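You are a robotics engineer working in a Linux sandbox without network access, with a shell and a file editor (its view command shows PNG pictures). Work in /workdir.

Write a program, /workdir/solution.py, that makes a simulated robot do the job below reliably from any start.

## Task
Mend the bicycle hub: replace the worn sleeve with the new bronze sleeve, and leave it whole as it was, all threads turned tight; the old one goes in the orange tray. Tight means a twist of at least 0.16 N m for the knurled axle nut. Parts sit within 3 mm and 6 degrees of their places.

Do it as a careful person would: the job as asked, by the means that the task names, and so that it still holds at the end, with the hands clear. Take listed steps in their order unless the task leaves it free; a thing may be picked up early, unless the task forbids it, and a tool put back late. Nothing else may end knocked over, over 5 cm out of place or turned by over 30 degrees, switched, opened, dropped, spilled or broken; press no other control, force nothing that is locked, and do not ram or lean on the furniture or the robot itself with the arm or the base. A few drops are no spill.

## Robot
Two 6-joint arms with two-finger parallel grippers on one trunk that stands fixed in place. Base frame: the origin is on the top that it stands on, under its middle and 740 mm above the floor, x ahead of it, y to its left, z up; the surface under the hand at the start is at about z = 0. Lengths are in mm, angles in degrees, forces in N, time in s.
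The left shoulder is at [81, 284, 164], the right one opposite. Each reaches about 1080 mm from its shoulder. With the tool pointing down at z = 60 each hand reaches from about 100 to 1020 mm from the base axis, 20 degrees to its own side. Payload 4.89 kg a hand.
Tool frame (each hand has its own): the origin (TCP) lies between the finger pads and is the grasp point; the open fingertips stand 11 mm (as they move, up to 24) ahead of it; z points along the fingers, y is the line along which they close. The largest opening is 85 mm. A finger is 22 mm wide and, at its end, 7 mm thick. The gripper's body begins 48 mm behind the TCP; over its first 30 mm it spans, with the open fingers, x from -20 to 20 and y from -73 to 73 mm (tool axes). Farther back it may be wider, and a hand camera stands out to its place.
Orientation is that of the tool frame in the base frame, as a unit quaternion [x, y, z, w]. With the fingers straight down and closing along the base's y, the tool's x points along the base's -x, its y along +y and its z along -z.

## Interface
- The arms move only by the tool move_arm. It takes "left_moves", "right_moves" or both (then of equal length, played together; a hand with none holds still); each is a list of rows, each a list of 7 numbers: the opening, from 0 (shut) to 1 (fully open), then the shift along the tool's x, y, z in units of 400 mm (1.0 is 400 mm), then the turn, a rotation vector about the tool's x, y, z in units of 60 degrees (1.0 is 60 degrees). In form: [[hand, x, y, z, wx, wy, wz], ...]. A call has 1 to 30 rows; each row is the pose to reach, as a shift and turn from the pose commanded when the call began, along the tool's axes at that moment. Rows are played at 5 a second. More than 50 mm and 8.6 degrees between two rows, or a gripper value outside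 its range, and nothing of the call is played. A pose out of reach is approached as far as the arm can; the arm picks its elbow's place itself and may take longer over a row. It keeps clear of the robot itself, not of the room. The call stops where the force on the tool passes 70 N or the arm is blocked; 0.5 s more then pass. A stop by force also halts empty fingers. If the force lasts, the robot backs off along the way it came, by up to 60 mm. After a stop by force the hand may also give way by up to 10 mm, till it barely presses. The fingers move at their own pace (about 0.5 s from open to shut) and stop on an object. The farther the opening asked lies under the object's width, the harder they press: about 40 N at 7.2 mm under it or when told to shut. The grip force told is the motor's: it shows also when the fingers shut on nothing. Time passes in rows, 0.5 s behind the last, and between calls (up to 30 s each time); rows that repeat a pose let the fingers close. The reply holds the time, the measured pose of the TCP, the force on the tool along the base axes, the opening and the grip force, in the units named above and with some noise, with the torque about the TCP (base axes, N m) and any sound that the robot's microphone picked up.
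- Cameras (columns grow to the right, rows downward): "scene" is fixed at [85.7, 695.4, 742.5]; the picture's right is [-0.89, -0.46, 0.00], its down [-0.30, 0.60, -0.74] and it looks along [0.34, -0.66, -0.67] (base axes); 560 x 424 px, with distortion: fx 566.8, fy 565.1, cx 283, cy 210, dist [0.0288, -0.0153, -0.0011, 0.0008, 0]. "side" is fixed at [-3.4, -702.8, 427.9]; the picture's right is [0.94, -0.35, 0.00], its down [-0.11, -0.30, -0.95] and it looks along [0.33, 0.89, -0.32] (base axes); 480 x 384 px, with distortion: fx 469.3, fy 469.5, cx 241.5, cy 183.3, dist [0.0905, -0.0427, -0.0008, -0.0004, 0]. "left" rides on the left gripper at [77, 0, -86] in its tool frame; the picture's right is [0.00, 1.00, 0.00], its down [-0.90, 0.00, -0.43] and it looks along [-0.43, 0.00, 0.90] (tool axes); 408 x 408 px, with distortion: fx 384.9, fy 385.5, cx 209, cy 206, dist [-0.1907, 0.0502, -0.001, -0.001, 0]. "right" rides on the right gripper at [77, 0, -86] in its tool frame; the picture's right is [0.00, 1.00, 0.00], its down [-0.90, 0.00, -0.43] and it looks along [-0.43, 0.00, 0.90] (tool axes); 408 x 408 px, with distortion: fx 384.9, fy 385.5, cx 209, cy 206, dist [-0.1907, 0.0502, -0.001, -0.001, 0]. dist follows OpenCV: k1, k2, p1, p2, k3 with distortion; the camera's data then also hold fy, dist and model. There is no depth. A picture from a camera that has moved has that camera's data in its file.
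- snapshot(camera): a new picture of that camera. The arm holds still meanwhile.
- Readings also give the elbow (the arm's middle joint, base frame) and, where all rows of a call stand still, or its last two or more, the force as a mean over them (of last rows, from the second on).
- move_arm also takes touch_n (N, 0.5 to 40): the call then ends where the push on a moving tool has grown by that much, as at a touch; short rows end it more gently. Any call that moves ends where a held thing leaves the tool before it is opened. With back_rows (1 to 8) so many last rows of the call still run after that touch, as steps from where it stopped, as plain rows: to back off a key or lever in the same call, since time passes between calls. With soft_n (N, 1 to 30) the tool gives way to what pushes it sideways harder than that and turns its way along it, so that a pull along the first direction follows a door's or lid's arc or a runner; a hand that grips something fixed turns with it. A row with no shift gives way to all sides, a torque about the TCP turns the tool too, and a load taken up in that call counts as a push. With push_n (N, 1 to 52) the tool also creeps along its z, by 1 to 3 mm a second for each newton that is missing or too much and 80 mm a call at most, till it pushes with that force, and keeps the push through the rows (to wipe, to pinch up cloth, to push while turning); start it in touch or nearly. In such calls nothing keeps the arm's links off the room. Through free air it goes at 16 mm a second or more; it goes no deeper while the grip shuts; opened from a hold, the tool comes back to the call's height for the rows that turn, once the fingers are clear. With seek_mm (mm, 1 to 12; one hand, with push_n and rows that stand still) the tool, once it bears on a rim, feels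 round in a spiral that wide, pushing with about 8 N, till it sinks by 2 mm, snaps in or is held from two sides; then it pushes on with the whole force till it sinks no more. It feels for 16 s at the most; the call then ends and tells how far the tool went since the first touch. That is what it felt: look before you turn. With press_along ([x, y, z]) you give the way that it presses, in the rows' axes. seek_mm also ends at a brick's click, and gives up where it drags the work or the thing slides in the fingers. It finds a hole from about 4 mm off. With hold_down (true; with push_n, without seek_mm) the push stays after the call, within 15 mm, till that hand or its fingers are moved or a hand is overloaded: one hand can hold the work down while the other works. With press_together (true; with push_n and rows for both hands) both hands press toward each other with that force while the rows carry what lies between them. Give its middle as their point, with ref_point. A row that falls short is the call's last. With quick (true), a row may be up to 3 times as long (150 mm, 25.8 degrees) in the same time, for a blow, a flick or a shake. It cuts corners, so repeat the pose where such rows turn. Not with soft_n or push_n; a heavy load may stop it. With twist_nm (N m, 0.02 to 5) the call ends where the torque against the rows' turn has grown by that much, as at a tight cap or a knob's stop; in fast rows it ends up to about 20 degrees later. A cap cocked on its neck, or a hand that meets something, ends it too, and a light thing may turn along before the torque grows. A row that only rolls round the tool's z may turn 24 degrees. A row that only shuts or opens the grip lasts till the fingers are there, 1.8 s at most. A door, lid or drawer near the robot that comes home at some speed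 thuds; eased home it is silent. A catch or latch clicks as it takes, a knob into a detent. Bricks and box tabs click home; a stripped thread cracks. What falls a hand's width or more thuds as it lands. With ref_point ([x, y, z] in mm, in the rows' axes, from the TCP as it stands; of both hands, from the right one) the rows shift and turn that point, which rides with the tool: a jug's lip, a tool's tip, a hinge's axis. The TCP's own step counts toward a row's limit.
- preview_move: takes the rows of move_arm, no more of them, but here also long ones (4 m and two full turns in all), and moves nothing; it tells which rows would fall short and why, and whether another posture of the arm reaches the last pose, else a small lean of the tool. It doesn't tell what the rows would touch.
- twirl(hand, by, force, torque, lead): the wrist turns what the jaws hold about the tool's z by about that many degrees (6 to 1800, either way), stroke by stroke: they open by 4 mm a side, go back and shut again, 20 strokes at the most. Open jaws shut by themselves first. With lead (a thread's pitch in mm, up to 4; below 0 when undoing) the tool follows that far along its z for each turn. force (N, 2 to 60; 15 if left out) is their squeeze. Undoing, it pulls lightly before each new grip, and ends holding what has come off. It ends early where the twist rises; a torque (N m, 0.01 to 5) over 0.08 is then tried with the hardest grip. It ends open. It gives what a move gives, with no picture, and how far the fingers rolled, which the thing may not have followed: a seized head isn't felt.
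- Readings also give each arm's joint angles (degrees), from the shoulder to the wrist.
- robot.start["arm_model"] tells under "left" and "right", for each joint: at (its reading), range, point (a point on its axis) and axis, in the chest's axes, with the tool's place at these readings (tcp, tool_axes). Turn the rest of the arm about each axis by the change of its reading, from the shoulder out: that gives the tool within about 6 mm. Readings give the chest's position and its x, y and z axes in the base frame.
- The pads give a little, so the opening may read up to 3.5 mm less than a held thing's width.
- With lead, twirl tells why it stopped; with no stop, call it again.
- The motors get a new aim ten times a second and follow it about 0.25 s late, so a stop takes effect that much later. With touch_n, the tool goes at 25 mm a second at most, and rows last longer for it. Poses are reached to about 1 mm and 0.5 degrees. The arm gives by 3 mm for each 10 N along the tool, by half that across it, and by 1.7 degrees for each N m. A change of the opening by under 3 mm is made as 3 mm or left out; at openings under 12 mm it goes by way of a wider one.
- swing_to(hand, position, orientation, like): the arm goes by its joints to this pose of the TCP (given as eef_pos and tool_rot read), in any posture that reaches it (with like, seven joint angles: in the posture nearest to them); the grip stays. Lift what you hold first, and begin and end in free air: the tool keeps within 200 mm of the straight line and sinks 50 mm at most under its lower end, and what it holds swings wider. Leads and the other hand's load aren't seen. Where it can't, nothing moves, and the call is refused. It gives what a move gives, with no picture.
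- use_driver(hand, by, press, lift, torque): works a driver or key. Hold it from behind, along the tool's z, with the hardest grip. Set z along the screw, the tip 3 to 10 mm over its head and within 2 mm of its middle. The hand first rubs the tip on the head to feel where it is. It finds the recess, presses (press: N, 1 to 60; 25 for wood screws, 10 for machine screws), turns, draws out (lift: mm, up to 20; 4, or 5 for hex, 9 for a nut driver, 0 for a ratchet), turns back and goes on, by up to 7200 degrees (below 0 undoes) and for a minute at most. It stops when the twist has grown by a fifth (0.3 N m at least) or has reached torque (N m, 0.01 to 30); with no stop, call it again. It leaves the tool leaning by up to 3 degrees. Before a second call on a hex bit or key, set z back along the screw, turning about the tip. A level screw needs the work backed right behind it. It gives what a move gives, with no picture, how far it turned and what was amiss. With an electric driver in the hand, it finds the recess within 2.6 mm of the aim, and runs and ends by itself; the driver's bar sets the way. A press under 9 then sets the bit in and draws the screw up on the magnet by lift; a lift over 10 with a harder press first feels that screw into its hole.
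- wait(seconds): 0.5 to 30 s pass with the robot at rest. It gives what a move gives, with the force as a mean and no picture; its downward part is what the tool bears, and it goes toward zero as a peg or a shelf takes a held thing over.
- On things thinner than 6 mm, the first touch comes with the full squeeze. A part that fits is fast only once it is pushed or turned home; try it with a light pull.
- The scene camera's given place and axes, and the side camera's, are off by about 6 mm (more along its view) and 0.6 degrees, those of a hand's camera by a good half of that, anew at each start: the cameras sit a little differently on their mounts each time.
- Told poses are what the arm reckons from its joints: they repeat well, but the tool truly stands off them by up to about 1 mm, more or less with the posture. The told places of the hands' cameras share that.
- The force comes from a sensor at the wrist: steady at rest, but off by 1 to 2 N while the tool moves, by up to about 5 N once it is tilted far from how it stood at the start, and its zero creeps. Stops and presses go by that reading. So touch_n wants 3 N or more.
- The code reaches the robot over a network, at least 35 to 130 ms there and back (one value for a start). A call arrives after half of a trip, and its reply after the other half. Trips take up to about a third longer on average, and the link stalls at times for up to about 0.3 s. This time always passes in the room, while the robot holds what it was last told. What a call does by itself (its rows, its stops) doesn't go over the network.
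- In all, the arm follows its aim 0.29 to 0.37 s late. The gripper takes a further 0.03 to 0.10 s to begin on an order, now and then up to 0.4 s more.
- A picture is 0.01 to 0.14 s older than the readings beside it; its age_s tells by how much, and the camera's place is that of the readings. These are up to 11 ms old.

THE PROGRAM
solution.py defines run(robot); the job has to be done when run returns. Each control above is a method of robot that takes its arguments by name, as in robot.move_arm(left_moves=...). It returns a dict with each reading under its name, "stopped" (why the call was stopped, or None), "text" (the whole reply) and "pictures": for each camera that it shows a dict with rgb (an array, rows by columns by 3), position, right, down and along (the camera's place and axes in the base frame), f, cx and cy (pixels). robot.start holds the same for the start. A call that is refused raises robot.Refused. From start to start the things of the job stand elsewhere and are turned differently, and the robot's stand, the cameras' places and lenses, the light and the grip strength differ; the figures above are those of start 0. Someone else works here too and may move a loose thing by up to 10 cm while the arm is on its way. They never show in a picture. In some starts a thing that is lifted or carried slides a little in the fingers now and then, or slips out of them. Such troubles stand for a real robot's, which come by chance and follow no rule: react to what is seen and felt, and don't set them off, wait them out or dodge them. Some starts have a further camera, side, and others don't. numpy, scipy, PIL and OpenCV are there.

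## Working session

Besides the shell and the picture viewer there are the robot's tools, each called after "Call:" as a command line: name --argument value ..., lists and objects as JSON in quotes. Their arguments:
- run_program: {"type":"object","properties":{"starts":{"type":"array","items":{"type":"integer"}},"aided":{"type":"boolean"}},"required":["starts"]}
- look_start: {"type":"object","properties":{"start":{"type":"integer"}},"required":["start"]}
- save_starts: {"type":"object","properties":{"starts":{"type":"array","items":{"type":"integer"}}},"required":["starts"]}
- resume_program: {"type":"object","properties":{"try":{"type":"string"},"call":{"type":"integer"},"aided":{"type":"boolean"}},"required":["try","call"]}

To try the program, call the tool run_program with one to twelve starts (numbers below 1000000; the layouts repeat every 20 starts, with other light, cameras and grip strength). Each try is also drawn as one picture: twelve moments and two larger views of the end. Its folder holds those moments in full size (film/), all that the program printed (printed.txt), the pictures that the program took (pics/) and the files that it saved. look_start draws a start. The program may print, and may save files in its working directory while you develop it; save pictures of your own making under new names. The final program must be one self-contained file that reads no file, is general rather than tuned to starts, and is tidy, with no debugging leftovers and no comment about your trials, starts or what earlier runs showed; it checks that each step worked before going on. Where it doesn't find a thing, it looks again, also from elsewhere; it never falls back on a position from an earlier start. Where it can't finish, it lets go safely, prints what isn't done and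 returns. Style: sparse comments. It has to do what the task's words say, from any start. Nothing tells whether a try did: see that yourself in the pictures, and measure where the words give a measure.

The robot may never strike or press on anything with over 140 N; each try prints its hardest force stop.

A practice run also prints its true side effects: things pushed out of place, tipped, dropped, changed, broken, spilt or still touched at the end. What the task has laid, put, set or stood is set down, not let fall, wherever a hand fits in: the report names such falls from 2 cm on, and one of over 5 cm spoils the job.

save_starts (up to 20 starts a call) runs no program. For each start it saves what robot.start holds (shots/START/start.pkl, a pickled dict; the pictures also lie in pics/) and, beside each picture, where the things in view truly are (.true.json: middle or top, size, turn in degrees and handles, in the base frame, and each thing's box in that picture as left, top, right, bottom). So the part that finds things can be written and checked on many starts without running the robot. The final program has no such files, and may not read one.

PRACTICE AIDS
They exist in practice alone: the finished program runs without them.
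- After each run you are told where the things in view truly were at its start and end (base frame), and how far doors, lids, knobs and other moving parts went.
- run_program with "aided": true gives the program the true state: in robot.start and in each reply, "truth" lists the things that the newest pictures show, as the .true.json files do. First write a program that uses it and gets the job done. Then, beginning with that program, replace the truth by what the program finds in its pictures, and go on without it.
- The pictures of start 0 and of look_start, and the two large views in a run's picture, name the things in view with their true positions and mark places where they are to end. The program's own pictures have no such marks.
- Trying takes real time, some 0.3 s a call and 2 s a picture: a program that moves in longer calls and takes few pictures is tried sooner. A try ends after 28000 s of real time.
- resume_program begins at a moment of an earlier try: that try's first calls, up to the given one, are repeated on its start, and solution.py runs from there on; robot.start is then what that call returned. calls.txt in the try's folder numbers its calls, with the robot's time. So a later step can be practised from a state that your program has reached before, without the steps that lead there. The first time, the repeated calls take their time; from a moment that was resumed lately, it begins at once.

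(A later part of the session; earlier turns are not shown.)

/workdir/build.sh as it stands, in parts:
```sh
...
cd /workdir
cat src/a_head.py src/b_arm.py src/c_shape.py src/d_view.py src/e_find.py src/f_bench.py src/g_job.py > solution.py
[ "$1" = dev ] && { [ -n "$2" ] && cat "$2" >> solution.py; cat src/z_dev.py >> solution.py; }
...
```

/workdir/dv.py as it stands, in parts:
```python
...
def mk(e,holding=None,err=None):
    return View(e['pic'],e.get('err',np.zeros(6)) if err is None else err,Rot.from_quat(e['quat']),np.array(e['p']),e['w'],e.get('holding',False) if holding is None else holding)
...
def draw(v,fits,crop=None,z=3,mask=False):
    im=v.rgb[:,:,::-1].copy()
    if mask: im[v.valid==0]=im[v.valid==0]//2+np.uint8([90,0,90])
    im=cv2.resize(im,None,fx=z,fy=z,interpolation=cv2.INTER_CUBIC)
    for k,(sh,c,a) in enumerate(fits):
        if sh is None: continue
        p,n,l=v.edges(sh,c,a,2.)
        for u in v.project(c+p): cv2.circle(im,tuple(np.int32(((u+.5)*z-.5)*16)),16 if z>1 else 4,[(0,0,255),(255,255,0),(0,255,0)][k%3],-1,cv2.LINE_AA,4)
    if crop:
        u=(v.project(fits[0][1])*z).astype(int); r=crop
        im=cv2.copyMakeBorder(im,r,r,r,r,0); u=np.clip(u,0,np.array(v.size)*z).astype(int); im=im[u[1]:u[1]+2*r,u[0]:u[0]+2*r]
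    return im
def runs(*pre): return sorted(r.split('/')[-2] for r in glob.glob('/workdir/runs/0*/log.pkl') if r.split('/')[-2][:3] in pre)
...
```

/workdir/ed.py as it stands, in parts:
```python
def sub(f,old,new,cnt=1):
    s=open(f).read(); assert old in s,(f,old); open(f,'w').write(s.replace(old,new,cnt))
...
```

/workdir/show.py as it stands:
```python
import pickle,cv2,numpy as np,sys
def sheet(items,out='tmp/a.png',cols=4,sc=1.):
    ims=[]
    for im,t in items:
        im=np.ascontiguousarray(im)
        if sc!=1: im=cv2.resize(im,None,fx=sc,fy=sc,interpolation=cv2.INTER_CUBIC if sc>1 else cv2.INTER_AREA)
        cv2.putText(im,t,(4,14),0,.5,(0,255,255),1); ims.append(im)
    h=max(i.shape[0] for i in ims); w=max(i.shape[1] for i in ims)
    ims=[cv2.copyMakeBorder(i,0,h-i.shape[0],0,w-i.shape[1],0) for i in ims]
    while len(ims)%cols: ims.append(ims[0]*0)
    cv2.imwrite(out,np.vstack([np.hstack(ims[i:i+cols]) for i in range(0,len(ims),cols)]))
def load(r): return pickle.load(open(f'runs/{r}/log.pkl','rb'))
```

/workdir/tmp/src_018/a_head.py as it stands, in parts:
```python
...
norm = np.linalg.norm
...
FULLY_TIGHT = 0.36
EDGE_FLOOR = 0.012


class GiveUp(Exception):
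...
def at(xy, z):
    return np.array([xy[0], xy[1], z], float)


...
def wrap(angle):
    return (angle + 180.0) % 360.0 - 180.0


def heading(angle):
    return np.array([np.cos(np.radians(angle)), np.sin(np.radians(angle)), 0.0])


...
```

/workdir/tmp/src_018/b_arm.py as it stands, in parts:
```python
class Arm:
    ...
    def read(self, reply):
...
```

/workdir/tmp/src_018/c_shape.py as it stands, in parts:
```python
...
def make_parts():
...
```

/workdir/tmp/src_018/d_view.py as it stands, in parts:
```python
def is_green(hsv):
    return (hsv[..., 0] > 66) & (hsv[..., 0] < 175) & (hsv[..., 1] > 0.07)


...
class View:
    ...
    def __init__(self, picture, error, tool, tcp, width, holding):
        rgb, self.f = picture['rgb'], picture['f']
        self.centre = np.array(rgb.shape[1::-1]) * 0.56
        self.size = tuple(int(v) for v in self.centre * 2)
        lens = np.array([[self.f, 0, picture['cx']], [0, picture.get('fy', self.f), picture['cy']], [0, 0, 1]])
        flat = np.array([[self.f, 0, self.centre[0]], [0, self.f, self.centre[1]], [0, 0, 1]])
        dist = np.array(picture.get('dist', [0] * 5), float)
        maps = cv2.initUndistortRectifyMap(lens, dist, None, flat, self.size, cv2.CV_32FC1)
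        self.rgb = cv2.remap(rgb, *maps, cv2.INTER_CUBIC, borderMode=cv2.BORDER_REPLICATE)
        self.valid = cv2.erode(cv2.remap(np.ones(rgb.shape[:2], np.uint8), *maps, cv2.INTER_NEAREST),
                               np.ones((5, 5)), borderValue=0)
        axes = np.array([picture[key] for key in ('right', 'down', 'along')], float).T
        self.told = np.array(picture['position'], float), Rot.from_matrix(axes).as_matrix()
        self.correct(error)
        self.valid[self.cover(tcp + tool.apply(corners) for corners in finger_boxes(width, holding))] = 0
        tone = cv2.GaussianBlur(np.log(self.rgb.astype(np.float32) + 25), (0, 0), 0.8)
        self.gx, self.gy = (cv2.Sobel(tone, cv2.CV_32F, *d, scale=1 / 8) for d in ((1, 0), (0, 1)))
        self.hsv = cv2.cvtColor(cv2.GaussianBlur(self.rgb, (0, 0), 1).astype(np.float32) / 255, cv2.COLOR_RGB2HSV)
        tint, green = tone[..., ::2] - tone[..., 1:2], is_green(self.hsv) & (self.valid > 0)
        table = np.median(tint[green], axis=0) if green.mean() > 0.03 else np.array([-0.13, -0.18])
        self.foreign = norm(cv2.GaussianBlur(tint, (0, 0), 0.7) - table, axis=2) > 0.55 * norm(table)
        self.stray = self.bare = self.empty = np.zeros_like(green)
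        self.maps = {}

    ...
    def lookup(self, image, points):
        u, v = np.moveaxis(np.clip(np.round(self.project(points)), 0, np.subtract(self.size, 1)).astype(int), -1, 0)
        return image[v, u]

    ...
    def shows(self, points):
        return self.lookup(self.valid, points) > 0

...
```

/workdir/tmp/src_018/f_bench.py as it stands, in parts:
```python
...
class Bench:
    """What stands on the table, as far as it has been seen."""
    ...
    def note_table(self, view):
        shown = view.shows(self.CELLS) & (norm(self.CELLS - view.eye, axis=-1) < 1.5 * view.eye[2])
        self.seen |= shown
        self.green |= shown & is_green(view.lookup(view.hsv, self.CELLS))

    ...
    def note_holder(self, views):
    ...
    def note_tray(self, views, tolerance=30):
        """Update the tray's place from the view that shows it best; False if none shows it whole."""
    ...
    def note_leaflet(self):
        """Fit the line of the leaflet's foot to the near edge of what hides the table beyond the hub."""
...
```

View /workdir/tmp/a.png

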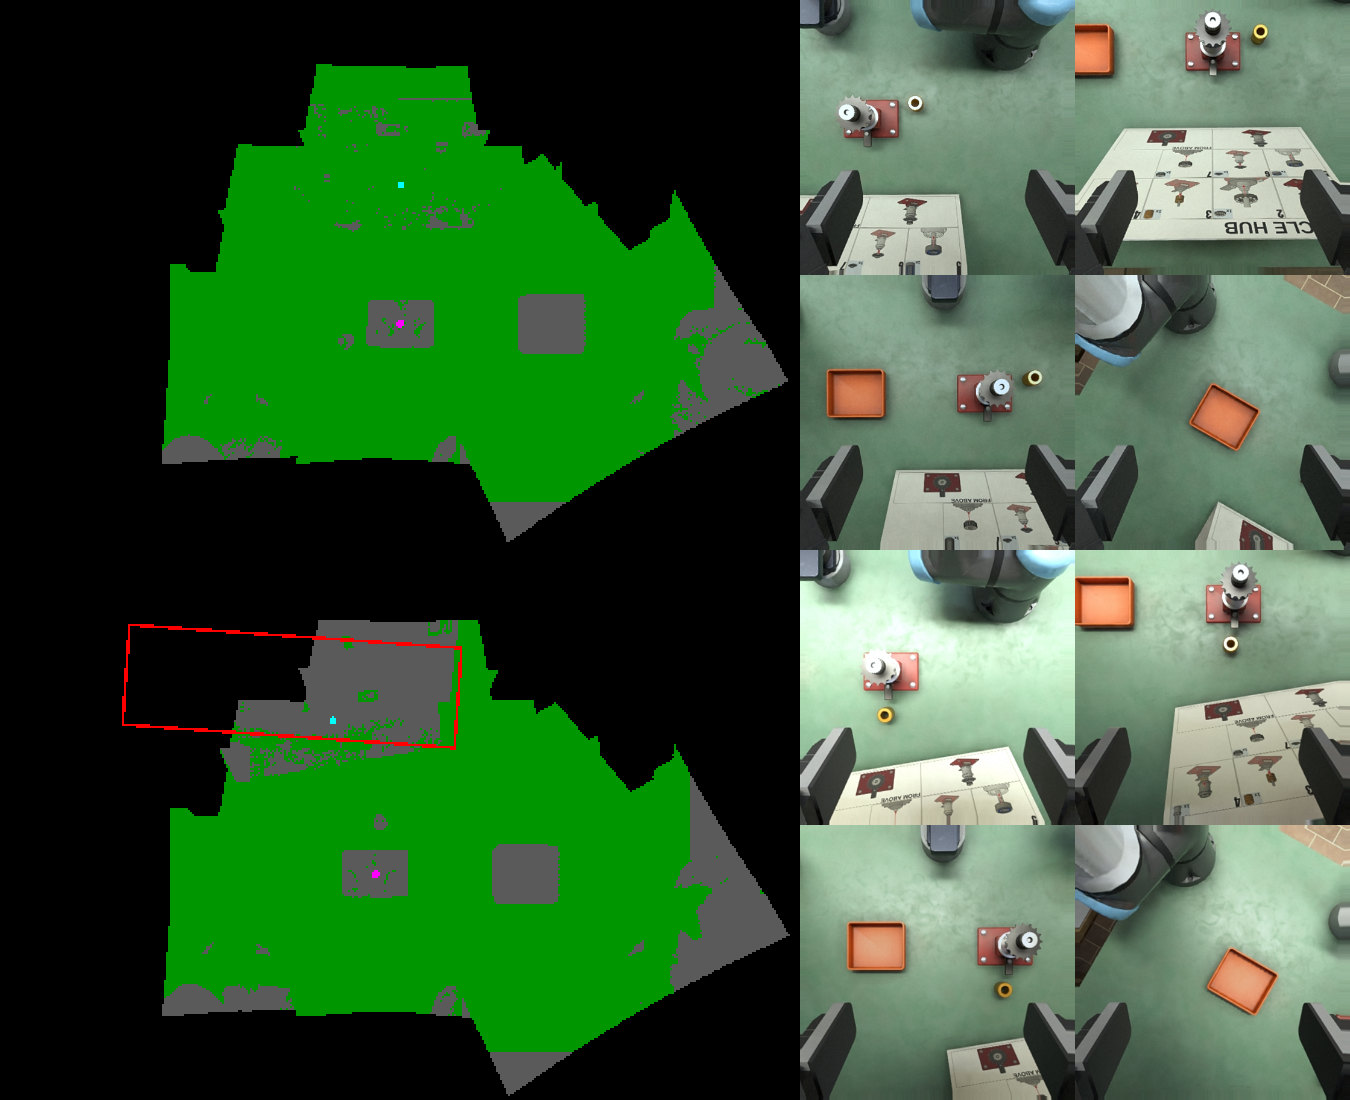

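```bash
cd /workdir && export OMP_NUM_THREADS=1 OPENBLAS_NUM_THREADS=1 && grep -n "is_green\|foreign" src/*.py | grep -v z_dev; cat > tmp/tint.py <<'E'
exec(open('dv.py').read())
np.set_printoptions(precision=2,suppress=True,linewidth=200)
out={}
for r in runs(*sys.argv[1:]):
    B=pickle.load(open(f'runs/{r}/bench.pkl','rb'))
    t=[x for x in B['start'] or [] if x['name']=='hub leaflet']
    if not t or B['hub'] is None: continue
    L=load(r)
    es=[e for e in L if e['tag']=='survey/look'][:4]
    if len(es)<4: continue
    out[r]=(B,es,[e for e in L if e['tag']=='survey/calibrate'][:6])
pickle.dump(out,open('tmp/surveys.pkl','wb'))
print(len(out),list(out))
E
timeout 500 python tmp/tint.py 010 011 012 013 014 015 016 017 019; ls shots | wc -l
```

```text
src/d_view.py:2:def is_green(hsv):
src/d_view.py:44:        tint, green = tone[..., ::2] - tone[..., 1:2], is_green(self.hsv) & (self.valid > 0)
src/d_view.py:46:        self.foreign = norm(cv2.GaussianBlur(tint, (0, 0), 0.7) - table, axis=2) > 0.55 * norm(table)
src/f_bench.py:37:        self.green |= shown & is_green(view.lookup(view.hsv, self.CELLS))
src/f_bench.py:62:        green = sum(view.shows(cells) & is_green(view.lookup(view.hsv, cells)) for view in views) > 0
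src/f_bench.py:172:        scale, bare = view.f / view.eye[2], painted | ~view.foreign
src/g_job.py:575:        return is_green(view.lookup(view.hsv, floor[view.shows(floor)])).mean() < 0.1
20Traceback (most recent call last):
  File "/workdir/tmp/tint.py", line 5, in <module>
    B=pickle.load(open(f'runs/{r}/bench.pkl','rb'))
                  ~~~~^^^^^^^^^^^^^^^^^^^^^^^^^^^^
FileNotFoundError: [Errno 2] No such file or directory: 'runs/010_start1/bench.pkl'
```

```bash
cd /workdir && export OMP_NUM_THREADS=1 OPENBLAS_NUM_THREADS=1 && ls runs/*/bench.pkl | wc -l; ls runs/*/bench.pkl | cut -d/ -f2 | tr '\n' ' '; timeout 500 python tmp/tint.py 013 014 015 016 017 019; ls runs/018_start100 runs/018_start100/pics | head -30
```

```text
63
012_start0 012_start1 012_start2 012_start3 013_start0 013_start10 013_start4 013_start5 013_start6 013_start7 013_start8 013_start9 014_start1 014_start11 014_start2 015_start1 015_start11 015_start12 015_start13 015_start14 015_start15 015_start16 015_start17 015_start18 015_start19 015_start2 015_start3 016_start20 016_start21 016_start22 016_start24 016_start26 016_start27 016_start28 016_start29 016_start30 016_start31 016_start33 016_start34 017_start32 017_start35 017_start36 017_start37 017_start38 017_start39 017_start46 017_start47 017_start48 017_start49 017_start53 017_start54 019_start108 019_start52 019_start53 019_start55 019_start56 019_start57 019_start58 019_start59 019_start60 019_start61 019_start62 019_start63 59 ['013_start0', '013_start10', '013_start4', '013_start5', '013_start6', '013_start7', '013_start8', '013_start9', '014_start1', '014_start11', '014_start2', '015_start1', '015_start11', '015_start12', '015_start13', '015_start14', '015_start15', '015_start16', '015_start17', '015_start18', '015_start19', '015_start2',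 '015_start3', '016_start20', '016_start21', '016_start22', '016_start24', '016_start26', '016_start27', '016_start28', '016_start29', '016_start30', '016_start31', '016_start33', '016_start34', '017_start32', '017_start35', '017_start36', '017_start37', '017_start38', '017_start39', '017_start46', '017_start47', '017_start48', '017_start49', '017_start53', '017_start54', '019_start108', '019_start52', '019_start53', '019_start55', '019_start56', '019_start57', '019_start58', '019_start59', '019_start60', '019_start61', '019_start62', '019_start63']
runs/018_start100:
calls.txt
film
film.png
pics
printed.txt
solution.py

runs/018_start100/pics:
000_left.json
000_left.png
000_right.json
000_right.png
000_scene.json
000_scene.png
000_side.json
000_side.png
010_left.json
010_left.png
015_left.json
015_left.png
019_left.json
019_left.png
025_left.json
025_left.png
031_left.json
031_left.png
035_left.json
035_left.png
042_left.json
```

```bash
cd /workdir && export OMP_NUM_THREADS=1 OPENBLAS_NUM_THREADS=1 && cat > tmp/tint2.py <<'E'
exec(open('dv.py').read())
np.set_printoptions(precision=2,suppress=True,linewidth=220)
S=pickle.load(open('tmp/surveys.pkl','rb'))
done=set()
for r,(B,es,cs) in S.items():
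    if r[4:] in done: continue
    done.add(r[4:])
    t=[x for x in B['start'] if x['name']=='hub leaflet'][0]
    c=np.array(t['centre']); n=heading(t['yaw']+90); s=heading(t['yaw'])
    foot=at(c-n*96,0)
    paper=np.array([foot+s*a+(n*0.45+Z*0.89)*b*1.0 for a in range(-190,190,6) for b in range(10,100,4)])
    table=np.array([foot+s*a-n*b for a in range(-300,300,6) for b in range(10,300,8)])
    P=[];T=[]
    for e in es:
        v=mk(e,err=B['err']); tone=cv2.GaussianBlur(np.log(v.rgb.astype(np.float32)+25),(0,0),1.2); tint=tone[...,::2]-tone[...,1:2]
        im=np.dstack([tint,v.hsv])
        P.append(v.lookup(im,paper[v.shows(paper)])); T.append(v.lookup(im,table[v.shows(table)]))
    P=np.concatenate(P);T=np.concatenate(T)
    T=T[is_green(T[:,2:])]
    m=np.median(T,axis=0); p=np.median(P,axis=0)
    d=norm(T[:,:2]-m[:2],axis=1)/norm(m[:2])
    print(r[4:].ljust(9),'table',m,'hue5',np.percentile(T[:,2],[2,10,90]).round(),'paper',p,'rel',round(norm(p[:2]-m[:2])/norm(m[:2]),2),'tab90',np.percentile(d,[90,97]),'pg',is_green(P[:,2:]).mean().round(2))
E
timeout 500 python tmp/tint2.py
```

```text
start0    table [-0.11 -0.19 96.77  0.2   0.62] hue5 [ 81.  90. 105.] paper [ 0.05 -0.12 41.54  0.17  0.85] rel 0.8 tab90 [0.27 0.34] pg 0.0
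start10   table [-0.1  -0.22 90.    0.22  0.73] hue5 [75. 82. 98.] paper [ 0.06 -0.13 41.25  0.19  0.85] rel 0.75 tab90 [0.26 0.31] pg 0.0
start4    table [-0.08 -0.21 85.    0.22  0.55] hue5 [72. 76. 94.] paper [ 0.08 -0.13 34.67  0.22  0.69] rel 0.82 tab90 [0.27 0.31] pg 0.0
start5    table [-0.06 -0.24 75.71  0.25  0.63] hue5 [67. 69. 84.] paper [ 0.1  -0.16 35.09  0.26  0.82] rel 0.72 tab90 [0.22 0.29] pg 0.0
start6    table [-0.08 -0.18 88.5   0.19  0.65] hue5 [75. 81. 96.] paper [ 0.06 -0.11 37.06  0.18  0.7 ] rel 0.81 tab90 [0.3  0.36] pg 0.0
start7    table [-0.1  -0.16 97.5   0.17  0.61] hue5 [ 83.  90. 106.] paper [ 0.05 -0.09 36.36  0.15  0.82] rel 0.89 tab90 [0.33 0.42] pg 0.0
start8    table [-0.08 -0.23 82.29  0.25  0.51] hue5 [72. 77. 90.] paper [ 0.07 -0.15 40.    0.23  0.78] rel 0.69 tab90 [0.22 0.27] pg 0.0
start9    table [-0.12 -0.21 95.56  0.23  0.5 ] hue5 [ 80.  89. 102.] paper [ 0.04 -0.14 45.88  0.19  0.67] rel 0.72 tab90 [0.2  0.26] pg 0.0
start1    table [-0.09 -0.24 83.23  0.26  0.48] hue5 [71. 77. 91.] paper [ 0.07 -0.16 40.    0.23  0.71] rel 0.7 tab90 [0.22 0.27] pg 0.0
start11   table [-0.09 -0.18 91.88  0.19  0.62] hue5 [ 76.  84. 101.] paper [ 0.07 -0.11 35.71  0.19  0.84] rel 0.87 tab90 [0.31 0.38] pg 0.0
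start2    table [ -0.17  -0.2  111.82   0.21   0.5 ] hue5 [ 99. 107. 118.] paper [ 0.02 -0.1  47.59  0.13  0.79] rel 0.84 tab90 [0.18 0.26] pg 0.0
start12   table [ -0.14  -0.17 110.91   0.19   0.59] hue5 [ 95. 105. 116.] paper [ 0.02 -0.08 50.    0.11  0.89] rel 0.82 tab90 [0.24 0.32] pg 0.0
start13   table [ -0.17  -0.15 127.2    0.18   0.51] hue5 [115. 122. 131.] paper [-0.01 -0.06 65.    0.07  0.69] rel 0.81 tab90 [0.23 0.29] pg 0.31
start14   table [-0.08 -0.22 83.68  0.23  0.61] hue5 [70. 75. 92.] paper [ 0.08 -0.14 37.67  0.22  0.82] rel 0.75 tab90 [0.24 0.29] pg 0.0
start15   table [-0.08 -0.23 82.7   0.25  0.56] hue5 [72. 77. 89.] paper [ 0.07 -0.14 38.08  0.22  0.85] rel 0.73 tab90 [0.19 0.24] pg 0.0
start16   table [-0.08 -0.24 83.48  0.26  0.37] hue5 [73. 78. 90.] paper [ 0.08 -0.16 37.89  0.25  0.59] rel 0.73 tab90 [0.17 0.23] pg 0.0
start17   table [ -0.12  -0.19 100.     0.21   0.57] hue5 [ 83.  91. 108.] paper [ 0.05 -0.11 41.82  0.18  0.7 ] rel 0.82 tab90 [0.27 0.33] pg 0.0
start18   table [ -0.14  -0.2  104.44   0.22   0.49] hue5 [ 87.  98. 111.] paper [ 0.05 -0.11 42.16  0.17  0.78] rel 0.85 tab90 [0.2 0.3] pg 0.0
start19   table [-0.08 -0.21 83.41  0.22  0.72] hue5 [71. 76. 91.] paper [ 0.07 -0.14 40.    0.21  0.89] rel 0.72 tab90 [0.28 0.38] pg 0.0
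start3    table [ -0.2   -0.16 131.43   0.22   0.44] hue5 [120. 127. 135.] paper [-0.01 -0.07 72.    0.08  0.65] rel 0.81 tab90 [0.2  0.29] pg 0.7
start20   table [ -0.12  -0.16 106.15   0.17   0.63] hue5 [ 89.  98. 115.] paper [ 0.04 -0.09 41.74  0.14  0.74] rel 0.86 tab90 [0.31 0.39] pg 0.0
start21   table [ -0.14  -0.18 107.5    0.2    0.52] hue5 [ 91. 102. 114.] paper [ 0.03 -0.1  45.    0.14  0.79] rel 0.82 tab90 [0.24 0.3 ] pg 0.0
start22   table [-0.08 -0.25 80.    0.26  0.59] hue5 [68. 72. 87.] paper [ 0.09 -0.14 34.8   0.23  0.95] rel 0.77 tab90 [0.2  0.24] pg 0.0
start24   table [-0.08 -0.2  84.83  0.21  0.56] hue5 [71. 76. 94.] paper [ 0.09 -0.11 32.2   0.2   0.76] rel 0.87 tab90 [0.27 0.32] pg 0.0
start26   table [-0.09 -0.2  88.8   0.22  0.49] hue5 [77. 83. 94.] paper [ 0.07 -0.12 36.32  0.2   0.77] rel 0.82 tab90 [0.19 0.25] pg 0.0
start27   table [-0.09 -0.22 85.71  0.23  0.58] hue5 [73. 79. 94.] paper [ 0.08 -0.12 35.77  0.2   0.98] rel 0.81 tab90 [0.23 0.28] pg 0.0
start28   table [ -0.14  -0.17 112.26   0.18   0.57] hue5 [ 99. 107. 118.] paper [ 0.01 -0.09 52.17  0.11  0.76] rel 0.78 tab90 [0.25 0.31] pg 0.0
start29   table [ -0.12  -0.16 105.     0.17   0.75] hue5 [ 88.  98. 111.] paper [ 0.03 -0.1  47.14  0.13  0.86] rel 0.78 tab90 [0.29 0.37] pg 0.0
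start30   table [-0.12 -0.2  98.57  0.22  0.52] hue5 [ 82.  92. 105.] paper [ 0.06 -0.11 37.89  0.17  0.84] rel 0.87 tab90 [0.2  0.27] pg 0.0
start31   table [-0.11 -0.21 93.33  0.22  0.65] hue5 [79. 87. 99.] paper [ 0.04 -0.12 43.78  0.16  0.95] rel 0.74 tab90 [0.22 0.28] pg 0.0
start33   table [ -0.15  -0.18 109.66   0.19   0.63] hue5 [ 96. 104. 115.] paper [ 0.01 -0.08 54.    0.09  0.91] rel 0.8 tab90 [0.22 0.29] pg 0.0
start34   table [-0.09 -0.22 86.25  0.24  0.56] hue5 [73. 79. 95.] paper [ 0.06 -0.14 40.    0.21  0.76] rel 0.73 tab90 [0.24 0.3 ] pg 0.0
start32   table [-0.07 -0.22 81.82  0.23  0.62] hue5 [70. 75. 88.] paper [ 0.07 -0.13 39.07  0.21  0.8 ] rel 0.71 tab90 [0.23 0.28] pg 0.0
start35   table [-0.11 -0.2  95.17  0.21  0.55] hue5 [ 82.  88. 102.] paper [ 0.04 -0.11 43.45  0.16  0.66] rel 0.76 tab90 [0.25 0.31] pg 0.0
start36   table [ -0.11  -0.15 104.35   0.17   0.48] hue5 [ 90.  99. 110.] paper [ 0.04 -0.09 40.91  0.14  0.62] rel 0.86 tab90 [0.31 0.4 ] pg 0.0
start37   table [ -0.15  -0.16 117.39   0.18   0.57] hue5 [ 97. 111. 124.] paper [ 0.03 -0.08 41.74  0.12  0.85] rel 0.92 tab90 [0.25 0.32] pg 0.0
start38   table [-0.06 -0.26 74.55  0.28  0.47] hue5 [67. 68. 83.] paper [ 0.1  -0.18 36.23  0.28  0.7 ] rel 0.67 tab90 [0.19 0.22] pg 0.0
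start39   table [ -0.13  -0.2  101.14   0.21   0.61] hue5 [ 88.  96. 109.] paper [ 0.02 -0.12 51.43  0.15  0.71] rel 0.71 tab90 [0.28 0.37] pg 0.0
start46   table [-0.09 -0.18 91.11  0.2   0.53] hue5 [79. 85. 98.] paper [ 0.06 -0.11 37.71  0.18  0.67] rel 0.82 tab90 [0.27 0.33] pg 0.0
start47   table [ -0.13  -0.14 120.     0.15   0.74] hue5 [103. 113. 125.] paper [ 0.02 -0.06 45.88  0.08  0.87] rel 0.89 tab90 [0.33 0.43] pg 0.0
start48   table [-0.09 -0.18 91.11  0.19  0.51] hue5 [77. 85. 98.] paper [ 0.08 -0.1  32.43  0.18  0.78] rel 0.92 tab90 [0.24 0.31] pg 0.0
start49   table [-0.08 -0.2  84.    0.22  0.51] hue5 [70. 76. 92.] paper [ 0.08 -0.13 36.    0.22  0.73] rel 0.79 tab90 [0.23 0.28] pg 0.0
start53   table [-0.08 -0.24 83.33  0.25  0.6 ] hue5 [72. 77. 90.] paper [ 0.06 -0.14 41.63  0.21  0.87] rel 0.68 tab90 [0.22 0.27] pg 0.0
start54   table [ -0.17  -0.14 132.86   0.19   0.53] hue5 [120. 128. 137.] paper [ 0.   -0.05 55.    0.06  0.71] rel 0.89 tab90 [0.26 0.34] pg 0.0
start108  table [ -0.18  -0.15 131.25   0.2    0.58] hue5 [120. 127. 135.] paper [-0.03 -0.07 90.    0.07  0.77] rel 0.72 tab90 [0.25 0.33] pg 0.63
start52   table [ -0.14  -0.16 114.78   0.17   0.53] hue5 [ 98. 109. 120.] paper [ 0.02 -0.07 45.    0.11  0.78] rel 0.88 tab90 [0.24 0.33] pg 0.0
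start55   table [ -0.13  -0.19 103.45   0.2    0.54] hue5 [ 89.  99. 109.] paper [ 0.04 -0.09 41.38  0.14  0.85] rel 0.85 tab90 [0.19 0.26] pg 0.0
start56   table [-0.09 -0.16 96.    0.18  0.53] hue5 [ 82.  90. 103.] paper [ 0.07 -0.09 31.76  0.16  0.79] rel 0.97 tab90 [0.27 0.35] pg 0.0
start57   table [-0.12 -0.21 95.63  0.22  0.56] hue5 [ 80.  89. 102.] paper [ 0.07 -0.13 37.67  0.2   0.87] rel 0.85 tab90 [0.23 0.29] pg 0.0
start58   table [-0.1  -0.24 86.81  0.25  0.67] hue5 [72. 78. 95.] paper [ 0.07 -0.16 40.    0.23  0.93] rel 0.74 tab90 [0.24 0.29] pg 0.0
start59   table [-0.08 -0.2  86.25  0.22  0.53] hue5 [72. 80. 96.] paper [ 0.07 -0.13 36.59  0.21  0.76] rel 0.8 tab90 [0.26 0.33] pg 0.0
start60   table [-0.08 -0.2  84.83  0.22  0.51] hue5 [71. 78. 93.] paper [ 0.07 -0.13 36.59  0.21  0.77] rel 0.78 tab90 [0.25 0.3 ] pg 0.0
start61   table [ -0.17  -0.16 123.87   0.18   0.7 ] hue5 [107. 118. 128.] paper [-0.   -0.08 63.    0.09  0.82] rel 0.78 tab90 [0.28 0.42] pg 0.25
start62   table [-0.13 -0.27 91.58  0.28  0.53] hue5 [80. 85. 97.] paper [ 0.06 -0.16 42.67  0.22  0.83] rel 0.73 tab90 [0.16 0.23] pg 0.0
start63   table [-0.13 -0.23 94.84  0.25  0.51] hue5 [ 79.  87. 101.] paper [ 0.06 -0.13 40.5   0.2   0.79] rel 0.8 tab90 [0.19 0.28] pg 0.0
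```

```bash
cd /workdir && export OMP_NUM_THREADS=1 OPENBLAS_NUM_THREADS=1 && cat > tmp/tint3.py <<'E'
exec(open('dv.py').read())
np.set_printoptions(precision=2,suppress=True,linewidth=220)
S=pickle.load(open('tmp/surveys.pkl','rb'))
def cast(rgb):
    rgb=cv2.blur(rgb.astype(np.float32)/255,(5,5)); h,s,v=cv2.split(cv2.cvtColor(rgb,cv2.COLOR_RGB2HSV))
    m=(h>58)&(h<170)&(s>0.11)&(v>0.2)&(v<0.9)
    c=rgb[m]
    return np.median(c/c[:,1:2],axis=0)[::2],m.mean()
for r in ['019_start108','019_start61','017_start38','013_start5','015_start3','019_start62','017_start47','016_start22']:
    B,es,cs=S[r]
    print(r)
    for k in range(3): print('   ',np.array([np.append(*cast(e['pic']['rgb']))[k] for e in es+cs]))
L=load('019_start108')
for e in L[::6]: print(e['tag'][-40:],*cast(e['pic']['rgb']))
E
timeout 500 python tmp/tint3.py
```

```text
019_start108
    [0.79 0.81 0.79 0.78 0.76 0.77 0.78 0.78 0.77]
    [0.84 0.84 0.84 0.83 0.81 0.81 0.82 0.82 0.81]
    [0.66 0.51 0.66 0.71 0.49 0.62 0.72 0.72 0.57]
019_start61
    [0.81 0.83 0.81 0.81 0.78 0.79 0.8  0.79 0.79]
    [0.83 0.84 0.83 0.82 0.81 0.81 0.81 0.81 0.81]
    [0.39 0.69 0.77 0.73 0.68 0.62 0.74 0.52 0.62]
017_start38
    [0.94 0.95 0.93 0.92 0.9  0.91 0.93 0.93 0.91]
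    [0.74 0.74 0.73 0.71 0.7  0.7  0.71 0.72 0.7 ]
    [0.69 0.45 0.69 0.69 0.55 0.69 0.69 0.68 0.62]
013_start5
    [0.94 0.95 0.92 0.92 0.89 0.9  0.9  0.92 0.9 ]
    [0.76 0.76 0.75 0.75 0.72 0.73 0.73 0.74 0.73]
    [0.59 0.47 0.71 0.68 0.64 0.67 0.72 0.67 0.67]
015_start3
    [0.79 0.8  0.79 0.78 0.77 0.77 0.78 0.78 0.77]
    [0.84 0.84 0.84 0.83 0.81 0.82 0.82 0.83 0.82]
    [0.76 0.62 0.79 0.69 0.62 0.73 0.74 0.71 0.69]
019_start62
    [0.87 0.87 0.86 0.86 0.84 0.85 0.87 0.86 0.85]
    [0.74 0.74 0.74 0.74 0.72 0.72 0.74 0.73 0.72]
    [0.81 0.67 0.79 0.71 0.55 0.74 0.75 0.67 0.68]
017_start47
    [0.84 0.86 0.84 0.82 0.81 0.82 0.82 0.83 0.82]
    [0.85 0.86 0.84 0.84 0.82 0.82 0.82 0.83 0.82]
    [0.54 0.37 0.45 0.47 0.4  0.61 0.52 0.54 0.49]
016_start22
    [0.93 0.94 0.92 0.91 0.89 0.9  0.92 0.92 0.9 ]
    [0.76 0.76 0.76 0.75 0.73 0.73 0.75 0.74 0.73]
    [0.76 0.61 0.75 0.66 0.54 0.71 0.74 0.66 0.66]
survey/look [0.79 0.84] 0.6628039696270666
survey/calibrate [0.78 0.82] 0.7182754229142637
survey/look [0.77 0.82] 0.7352280372933487
take_off/fetch/pick/confirm [0.77 0.81] 0.5605656478277585
take_off/fetch/pick/confirm [0.77 0.81] 0.5348363610149942
discard/find_tray/look [0.78 0.83] 0.7528474625144176
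n/bring_over_axle/fetch/pick/locate/look [0.8  0.84] 0.6683006535947712
slide_on/is_seated [0.77 0.81] 0.553555123029604
lide_on/bring_over_axle/fetch/pick/gauge [0.77 0.81] 0.6435205209534794
screw_on/start_thread/gauge [0.78 0.83] 0.619166906958862
```

```bash
cd /workdir && export OMP_NUM_THREADS=1 OPENBLAS_NUM_THREADS=1 && cat > tmp/tint4.py <<'E'
exec(open('dv.py').read())
np.set_printoptions(precision=3,suppress=True,linewidth=220)
def cast(rgb):
    rgb=cv2.blur(rgb.astype(np.float32)/255,(5,5)); h,s,v=cv2.split(cv2.cvtColor(rgb,cv2.COLOR_RGB2HSV))
    m=(h>55)&(h<170)&(s>0.11)&(v>0.2)&(v<0.9)
    c=rgb[m]
    return [*np.median(c/c[:,1:2],axis=0)[::2],m.mean()]
M=[]
for r in runs('015','016','017','019'):
    L=load(r)
    C=np.array([cast(e['pic']['rgb']) for e in L]); m=np.median(C[:,:2],axis=0); d=C[:,:2]-m; M.append(m)
    k=np.abs(d).max(axis=1).argmax()
    print(r,len(L),m,'worst',d[k],C[k,2].round(2),L[k]['tag'][-22:],'rb',np.abs(d[:,0]-d[:,1]).max().round(3),'minshare',C[:,2].min().round(2))
print(np.mean(M,axis=0),np.std(M,axis=0))
E
timeout 550 python tmp/tint4.py
```

```text
015_start1 59 [0.869 0.724] worst [0.039 0.025] 0.52 survey/look rb 0.019 minshare 0.38
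015_start11 54 [0.872 0.79 ] worst [0.029 0.033] 0.73 slide_on/locate/look rb 0.028 minshare 0.31
015_start12 111 [0.82  0.797] worst [0.02  0.033] 0.56 discard/locate/look rb 0.024 minshare 0.39
015_start13 44 [0.785 0.82 ] worst [0.044 0.028] 0.4 ff/locate/inspect/look rb 0.021 minshare 0.32
015_start14 25 [0.889 0.751] worst [0.031 0.025] 0.49 survey/look rb 0.021 minshare 0.25
015_start15 18 [0.876 0.736] worst [0.032 0.017] 0.51 survey/look rb 0.015 minshare 0.51
015_start16 59 [0.871 0.721] worst [0.025 0.013] 0.59 take_off/locate/look rb 0.027 minshare 0.43
015_start17 107 [0.841 0.783] worst [0.038 0.024] 0.52 survey/look rb 0.02 minshare 0.43
015_start18 64 [0.828 0.779] worst [0.032 0.024] 0.63 slide_on/locate/look rb 0.029 minshare 0.38
015_start19 82 [0.881 0.751] worst [0.029 0.033] 0.54 survey/look rb 0.019 minshare 0.4
015_start2 80 [0.817 0.801] worst [0.026 0.013] 0.62 slide_on/locate/look rb 0.014 minshare 0.4
015_start3 21 [0.786 0.826] worst [-0.03  -0.008] 0.62 survey/look rb 0.021 minshare 0.59
016_start20 54 [0.84  0.813] worst [0.034 0.024] 0.37 survey/look rb 0.027 minshare 0.37
016_start21 56 [0.82  0.786] worst [0.028 0.026] 0.62 _on/start_thread/gauge rb 0.022 minshare 0.44
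016_start22 71 [0.906 0.735] worst [0.034 0.032] 0.58 take_off/locate/look rb 0.016 minshare 0.41
016_start24 68 [0.885 0.771] worst [0.037 0.023] 0.47 survey/look rb 0.013 minshare 0.4
016_start26 67 [0.871 0.764] worst [0.02  0.028] 0.72 _axle/fetch/pick/gauge rb 0.029 minshare 0.4
016_start27 56 [0.88 0.77] worst [0.029 0.008] 0.42 survey/look rb 0.03 minshare 0.4
016_start28 99 [0.814 0.804] worst [0.032 0.018] 0.48 survey/look rb 0.027 minshare 0.39
016_start29 86 [0.835 0.804] worst [0.04  0.031] 0.73 on/locate/inspect/look rb 0.023 minshare 0.34
016_start30 88 [0.847 0.776] worst [0.032 0.024] 0.64 take_off/locate/look rb 0.017 minshare 0.39
016_start31 96 [0.859 0.765] worst [0.014 0.037] 0.82 ck/locate/inspect/look rb 0.024 minshare 0.42
016_start33 81 [0.811 0.789] worst [0.042 0.029] 0.5 survey/look rb 0.023 minshare 0.41
016_start34 125 [0.868 0.745] worst [0.039 0.028] 0.51 survey/look rb 0.019 minshare 0.39
017_start32 79 [0.889 0.75 ] worst [0.019 0.029] 0.66 fetch/pick/locate/look rb 0.021 minshare 0.38
017_start35 138 [0.852 0.778] worst [-0.043 -0.015] 0.57 ck/locate/inspect/look rb 0.031 minshare 0.41
017_start36 65 [0.837 0.799] worst [0.032 0.034] 0.57 survey/look rb 0.016 minshare 0.42
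017_start37 50 [0.825 0.82 ] worst [0.031 0.029] 0.61 _on/start_thread/gauge rb 0.02 minshare 0.4
017_start38 71 [0.916 0.706] worst [0.04  0.032] 0.46 survey/look rb 0.02 minshare 0.38
017_start39 60 [0.826 0.765] worst [0.036 0.042] 0.6 survey/look rb 0.016 minshare 0.43
017_start46 55 [0.862 0.773] worst [0.029 0.032] 0.8 ey/locate/inspect/look rb 0.017 minshare 0.42
017_start47 79 [0.825 0.829] worst [0.038 0.032] 0.37 survey/look rb 0.015 minshare 0.33
017_start48 68 [0.874 0.789] worst [0.028 0.019] 0.47 survey/look rb 0.016 minshare 0.39
017_start49 88 [0.878 0.761] worst [0.036 0.021] 0.58 xle/fetch/pick/confirm rb 0.025 minshare 0.38
017_start53 129 [0.876 0.731] worst [0.019 0.039] 0.4 fetch/pick/locate/look rb 0.026 minshare 0.37
017_start54 83 [0.793 0.838] worst [0.032 0.025] 0.5 survey/look rb 0.013 minshare 0.42
019_start108 57 [0.774 0.816] worst [0.032 0.024] 0.51 survey/look rb 0.008 minshare 0.4
019_start52 72 [0.823 0.815] worst [0.024 0.015] 0.44 survey/look rb 0.019 minshare 0.39
019_start53 88 [0.869 0.729] worst [0.043 0.029] 0.52 survey/look rb 0.016 minshare 0.38
019_start55 94 [0.836 0.788] worst [0.024 0.016] 0.64 fetch/pick/locate/look rb 0.016 minshare 0.38
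019_start56 76 [0.862 0.801] worst [0.03  0.022] 0.63 take_off/locate/look rb 0.014 minshare 0.43
019_start57 91 [0.86  0.776] worst [0.027 0.022] 0.63 slide_on/locate/look rb 0.018 minshare 0.33
019_start58 45 [0.87  0.742] worst [0.035 0.022] 0.52 survey/look rb 0.014 minshare 0.41
019_start59 140 [0.882 0.771] worst [-0.038 -0.034] 0.68 off/fetch/pick/confirm rb 0.019 minshare 0.38
019_start60 80 [0.882 0.758] worst [0.032 0.035] 0.69 fetch/pick/locate/look rb 0.018 minshare 0.35
019_start61 78 [0.808 0.824] worst [-0.038 -0.018] 0.59 ff/locate/inspect/look rb 0.029 minshare 0.36
019_start62 67 [0.863 0.737] worst [-0.021 -0.014] 0.74 xle/fetch/pick/confirm rb 0.015 minshare 0.42
019_start63 76 [0.854 0.754] worst [0.031 0.014] 0.66 xle/fetch/pick/confirm rb 0.018 minshare 0.41
[0.85  0.776] [0.032 0.032]
```

```bash
cd /workdir && export OMP_NUM_THREADS=1 OPENBLAS_NUM_THREADS=1 && cp -r src tmp/src_019b && python - <<'E'
exec(open('ed.py').read())
D='src/d_view.py'
sub(D,'''def is_green(hsv):''','''def to_hsv(rgb):
    return cv2.cvtColor(cv2.GaussianBlur(rgb, (0, 0), 1) / 255, cv2.COLOR_RGB2HSV)


def balanced(rgb):
    """The picture without its warm or cold cast, judged by the green table top."""
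    hue, saturation, value = cv2.split(to_hsv(rgb))
    table = rgb[(hue > 55) & (hue < 170) & (saturation > 0.11) & (value > 0.2) & (value < 0.9)] + 0.5
    warmth = np.median(table[:, 0] / table[:, 2]) / TABLE_WARMTH if len(table) > 0.1 * hue.size else 1.0
    return rgb * np.float32([warmth ** -0.5, 1, warmth ** 0.5])


def is_green(hsv):''')
sub(D,'''        self.rgb = cv2.remap(rgb, *maps, cv2.INTER_CUBIC, borderMode=cv2.BORDER_REPLICATE)
''','''        self.rgb = balanced(np.float32(cv2.remap(rgb, *maps, cv2.INTER_CUBIC, borderMode=cv2.BORDER_REPLICATE)))
''')
sub(D,"np.log(self.rgb.astype(np.float32) + 25)","np.log(self.rgb + 25)")
sub(D,"self.hsv = cv2.cvtColor(cv2.GaussianBlur(self.rgb, (0, 0), 1).astype(np.float32) / 255, cv2.COLOR_RGB2HSV)","self.hsv = to_hsv(self.rgb)")
sub('src/a_head.py',"EDGE_FLOOR = 0.012\n","EDGE_FLOOR = 0.012\nTABLE_WARMTH = 1.1\n")
sub('dv.py',"im=v.rgb[:,:,::-1].copy()","im=np.uint8(np.clip(v.rgb[:,:,::-1],0,255)).copy()")
E
python tmp/tint2.py | cut -c1-200 | awk 'NR%3==0 || /108|61|38/'
cat > tmp/surv.py <<'E'
exec(open('dv.py').read())
S=pickle.load(open('tmp/surveys.pkl','rb'))
for r,(B,es,cs) in S.items():
    parts=make_parts(); b=Bench(parts,B['bases']); b.hub=B['hub']
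    vs=[mk(e,err=B['err']) for e in es]; cl=[mk(e,err=B['err']) for e in cs]
    for v in vs: b.note_table(v)
    b.note_holder(vs+cl); okt=b.note_tray(vs); ok=b.note_leaflet()
    T={x['name']:x for x in B['start']}; t=T['hub leaflet']; tt=[x for n,x in T.items() if 'tray' in n][0]; th=[x for n,x in T.items() if 'holder' in n or 'vice' in n or 'stand' in n][:1]
    c,y,h=b.leaflet; d=np.array(t['centre'])-c
    print(r,ok,f"leaflet d{d@heading(y):.0f} side{d@heading(y+90):.0f} yaw{wrap(t['yaw']+90-y):.0f} half{h[1]:.0f}",okt,'tray',(b.tray.centre-tt['centre'])[:2],'holder',round(b.holder[0].yaw-B['holder'][0][1]))
E
timeout 500 python tmp/surv.py
```

```text
start0    table [-0.11 -0.19 95.1   0.2   0.61] hue5 [ 79.  88. 102.] paper [ 0.05 -0.12 40.95  0.17  0.85] rel 0.79 tab90 [0.26 0.33] pg 0.0
start10   table [-0.12 -0.21 95.39  0.21  0.73] hue5 [ 79.  88. 103.] paper [ 0.04 -0.12 43.38  0.17  0.84] rel 0.76 tab90 [0.27 0.33] pg 0.0
start4    table [-0.1  -0.19 94.35  0.2   0.55] hue5 [ 82.  87. 101.] paper [ 0.06 -0.1  36.84  0.17  0.67] rel 0.86 tab90 [0.28 0.33] pg 0.0
start7    table [-0.09 -0.17 91.28  0.19  0.61] hue5 [ 77.  83. 100.] paper [ 0.07 -0.1  35.05  0.17  0.83] rel 0.87 tab90 [0.32 0.4 ] pg 0.0
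start1    table [-0.12 -0.2  97.32  0.22  0.48] hue5 [ 83.  91. 104.] paper [ 0.03 -0.12 46.41  0.16  0.68] rel 0.74 tab90 [0.23 0.29] pg 0.0
start11   table [-0.09 -0.18 91.88  0.19  0.62] hue5 [ 76.  84. 100.] paper [ 0.07 -0.11 35.87  0.19  0.83] rel 0.87 tab90 [0.31 0.38] pg 0.0
start12   table [-0.12 -0.2  96.05  0.21  0.59] hue5 [ 83.  90. 101.] paper [ 0.05 -0.11 41.56  0.17  0.92] rel 0.8 tab90 [0.23 0.3 ] pg 0.0
start14   table [-0.11 -0.2  94.89  0.21  0.61] hue5 [ 80.  88. 102.] paper [ 0.05 -0.11 41.63  0.16  0.79] rel 0.79 tab90 [0.26 0.32] pg 0.03
start15   table [-0.12 -0.2  96.36  0.21  0.56] hue5 [ 83.  91. 102.] paper [ 0.04 -0.11 43.8   0.15  0.82] rel 0.77 tab90 [0.21 0.27] pg 0.0
start17   table [-0.12 -0.2  96.22  0.21  0.57] hue5 [ 79.  88. 104.] paper [ 0.06 -0.12 40.61  0.19  0.7 ] rel 0.82 tab90 [0.27 0.33] pg 0.0
start18   table [-0.13 -0.21 98.19  0.23  0.49] hue5 [ 81.  92. 104.] paper [ 0.06 -0.12 39.95  0.2   0.8 ] rel 0.84 tab90 [0.2  0.29] pg 0.0
start20   table [-0.09 -0.18 92.26  0.19  0.63] hue5 [ 77.  83. 102.] paper [ 0.06 -0.11 37.91  0.18  0.76] rel 0.83 tab90 [0.29 0.36] pg 0.0
start24   table [-0.09 -0.18 92.77  0.2   0.56] hue5 [ 79.  84. 101.] paper [ 0.07 -0.09 33.52  0.16  0.74] rel 0.91 tab90 [0.28 0.33] pg 0.0
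start26   table [-0.1  -0.19 95.26  0.2   0.49] hue5 [ 83.  90. 100.] paper [ 0.05 -0.1  38.44  0.17  0.75] rel 0.84 tab90 [0.2  0.27] pg 0.0
start27   table [-0.11 -0.2  94.75  0.21  0.58] hue5 [ 80.  88. 102.] paper [ 0.05 -0.1  38.25  0.16  0.96] rel 0.84 tab90 [0.24 0.29] pg 0.0
start28   table [-0.11 -0.2  95.98  0.21  0.57] hue5 [ 83.  89. 103.] paper [ 0.04 -0.12 43.24  0.18  0.78] rel 0.76 tab90 [0.23 0.29] pg 0.0
start31   table [-0.12 -0.21 95.96  0.21  0.66] hue5 [ 81.  90. 101.] paper [ 0.03 -0.11 45.72  0.14  0.94] rel 0.75 tab90 [0.22 0.28] pg 0.01
start32   table [-0.1  -0.19 93.45  0.2   0.61] hue5 [78. 87. 99.] paper [ 0.03 -0.1  44.56  0.15  0.77] rel 0.75 tab90 [0.25 0.32] pg 0.01
start36   table [-0.09 -0.17 92.35  0.19  0.48] hue5 [79. 86. 99.] paper [ 0.06 -0.11 37.61  0.18  0.63] rel 0.83 tab90 [0.3  0.37] pg 0.0
start37   table [-0.11 -0.2  95.47  0.21  0.57] hue5 [ 78.  89. 103.] paper [ 0.07 -0.11 35.93  0.2   0.89] rel 0.89 tab90 [0.24 0.3 ] pg 0.0
start38   table [-0.11 -0.2  95.68  0.22  0.47] hue5 [ 80.  89. 102.] paper [ 0.04 -0.11 44.91  0.16  0.65] rel 0.74 tab90 [0.25 0.31] pg 0.0
start39   table [-0.12 -0.21 96.62  0.22  0.61] hue5 [ 84.  91. 104.] paper [ 0.03 -0.13 48.83  0.17  0.71] rel 0.69 tab90 [0.27 0.36] pg 0.0
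start46   table [-0.09 -0.18 93.13  0.19  0.53] hue5 [81. 87. 99.] paper [ 0.06 -0.11 38.33  0.17  0.67] rel 0.82 tab90 [0.27 0.33] pg 0.0
start49   table [-0.1  -0.18 93.46  0.2   0.51] hue5 [ 77.  86. 101.] paper [ 0.06 -0.11 38.62  0.18  0.71] rel 0.82 tab90 [0.25 0.31] pg 0.0
start108  table [-0.12 -0.21 97.23  0.22  0.58] hue5 [ 84.  92. 103.] paper [ 0.03 -0.13 47.64  0.17  0.8 ] rel 0.72 tab90 [0.23 0.3 ] pg 0.0
start56   table [-0.09 -0.17 91.92  0.19  0.53] hue5 [78. 85. 99.] paper [ 0.08 -0.09 31.27  0.18  0.8 ] rel 0.96 tab90 [0.26 0.34] pg 0.0
start57   table [-0.12 -0.21 96.89  0.22  0.57] hue5 [ 81.  90. 103.] paper [ 0.06 -0.12 38.06  0.19  0.86] rel 0.85 tab90 [0.23 0.29] pg 0.0
start59   table [-0.1  -0.18 94.04  0.2   0.53] hue5 [ 78.  88. 102.] paper [ 0.05 -0.11 38.87  0.17  0.74] rel 0.82 tab90 [0.27 0.35] pg 0.0
start61   table [-0.12 -0.21 96.91  0.21  0.7 ] hue5 [ 79.  88. 104.] paper [ 0.04 -0.13 44.04  0.18  0.86] rel 0.76 tab90 [0.27 0.37] pg 0.0
start62   table [ -0.16  -0.24 100.89   0.26   0.52] hue5 [ 89.  95. 106.] paper [ 0.03 -0.13 48.83  0.17  0.8 ] rel 0.75 tab90 [0.17 0.25] pg 0.0Traceback (most recent call last):
  File "/workdir/tmp/surv.py", line 10, in <module>
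    print(r,ok,f"leaflet d{d@heading(y):.0f} side{d@heading(y+90):.0f} yaw{wrap(t['yaw']+90-y):.0f} half{h[1]:.0f}",okt,'tray',(b.tray.centre-tt['centre'])[:2],'holder',round(b.holder[0].yaw-B['holder'][0][1]))
                                                                                                                                              ~~^^^^^^^^^^
KeyError: 'centre'
```

```bash
cd /workdir && export OMP_NUM_THREADS=1 OPENBLAS_NUM_THREADS=1 && python - <<'E'
import pickle
B=pickle.load(open('runs/019_start108/bench.pkl','rb'))
for t in B['start']: print(t)
E
sed -i "s/(b.tray.centre-tt\['centre'\])\[:2\]/b.tray.centre[:2]-np.array(tt.get('centre') or tt.get('top') or tt.get('top_centre'))[:2]/" tmp/surv.py; timeout 500 python tmp/surv.py
```

```text
{'name': 'bronze sleeve', 'centre': [217.0, 204.0, 18.0], 'size': [33.0, 33.0, 36.0], 'yaw': -118.0, 'tilt': 0, 'foot_top_z': [0.0, 36.0]}
{'name': 'hub shell', 'centre': [250.0, 97.0, 76.0], 'size': [55.0, 55.0, 68.0], 'yaw': -90.0, 'tilt': 0, 'foot_top_z': [42.0, 110.0]}
{'name': 'sprocket', 'centre': [250.0, 97.0, 129.0], 'size': [68.0, 68.0, 20.0], 'yaw': -90.0, 'tilt': 0, 'foot_top_z': [119.0, 139.0]}
{'name': 'knurled axle nut', 'centre': [250.0, 97.0, 147.0], 'size': [27.0, 27.0, 15.0], 'yaw': -90.0, 'tilt': 0, 'foot_top_z': [140.0, 155.0]}
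{'name': 'hub leaflet', 'centre': [528.0, 96.0, 133.0], 'size': [420.0, 193.0, 265.0], 'yaw': -90.0, 'tilt': 0, 'foot_top_z': [0.0, 265.0]}
{'name': 'orange tray', 'centre': [250.0, -203.0, 15.0], 'size': [130.0, 110.0, 30.0], 'yaw': -90.0, 'tilt': 0, 'foot_top_z': [0.0, 30.0]}
013_start0 True leaflet d1 side31 yaw0 half253 True tray [ 2.6 -1. ] holder 0
013_start10 True leaflet d-2 side-19 yaw0 half241 True tray [2.6 0. ] holder 0
013_start4 True leaflet d-1 side-31 yaw0 half249 True tray [ 3.1 -0.9] holder 0
013_start5 True leaflet d1 side30 yaw0 half251 True tray [4.4 0. ] holder 0
013_start6 True leaflet d1 side2 yaw0 half225 True tray [ 0.9 -0.1] holder 0
013_start7 True leaflet d-1 side-27 yaw0 half247 True tray [ 4.  -0.4] holder 0
013_start8 True leaflet d-0 side-2 yaw-1 half221 True tray [1.9 0.7] holder 0
013_start9 True leaflet d-1 side21 yaw0 half242 True tray [3.7 0.6] holder 0
014_start1 True leaflet d0 side17 yaw0 half237 True tray [1.4 1.6] holder 0
014_start11 True leaflet d0 side19 yaw0 half238 True tray [1.5 0.3] holder 0
014_start2 True leaflet d0 side-23 yaw0 half241 True tray [0.8 1.5] holder 0
015_start1 True leaflet d0 side15 yaw0 half235 True tray [0.7 1.7] holder 0
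015_start11 True leaflet d0 side1 yaw0 half220 True tray [1.6 0.8] holder 0
015_start12 True leaflet d1 side-32 yaw0 half251 True tray [1.4 0.2] holder 0
015_start13 True leaflet d2 side-22 yaw0 half243 True tray [3.1 1.1] holder 0Traceback (most recent call last):
  File "/workdir/tmp/surv.py", line 8, in <module>
    T={x['name']:x for x in B['start']}; t=T['hub leaflet']; tt=[x for n,x in T.items() if 'tray' in n][0]; th=[x for n,x in T.items() if 'holder' in n or 'vice' in n or 'stand' in n][:1]
                                                                ~~~~~~~~~~~~~~~~~~~~~~~~~~~~~~~~~~~~~~~^^^
IndexError: list index out of range
```

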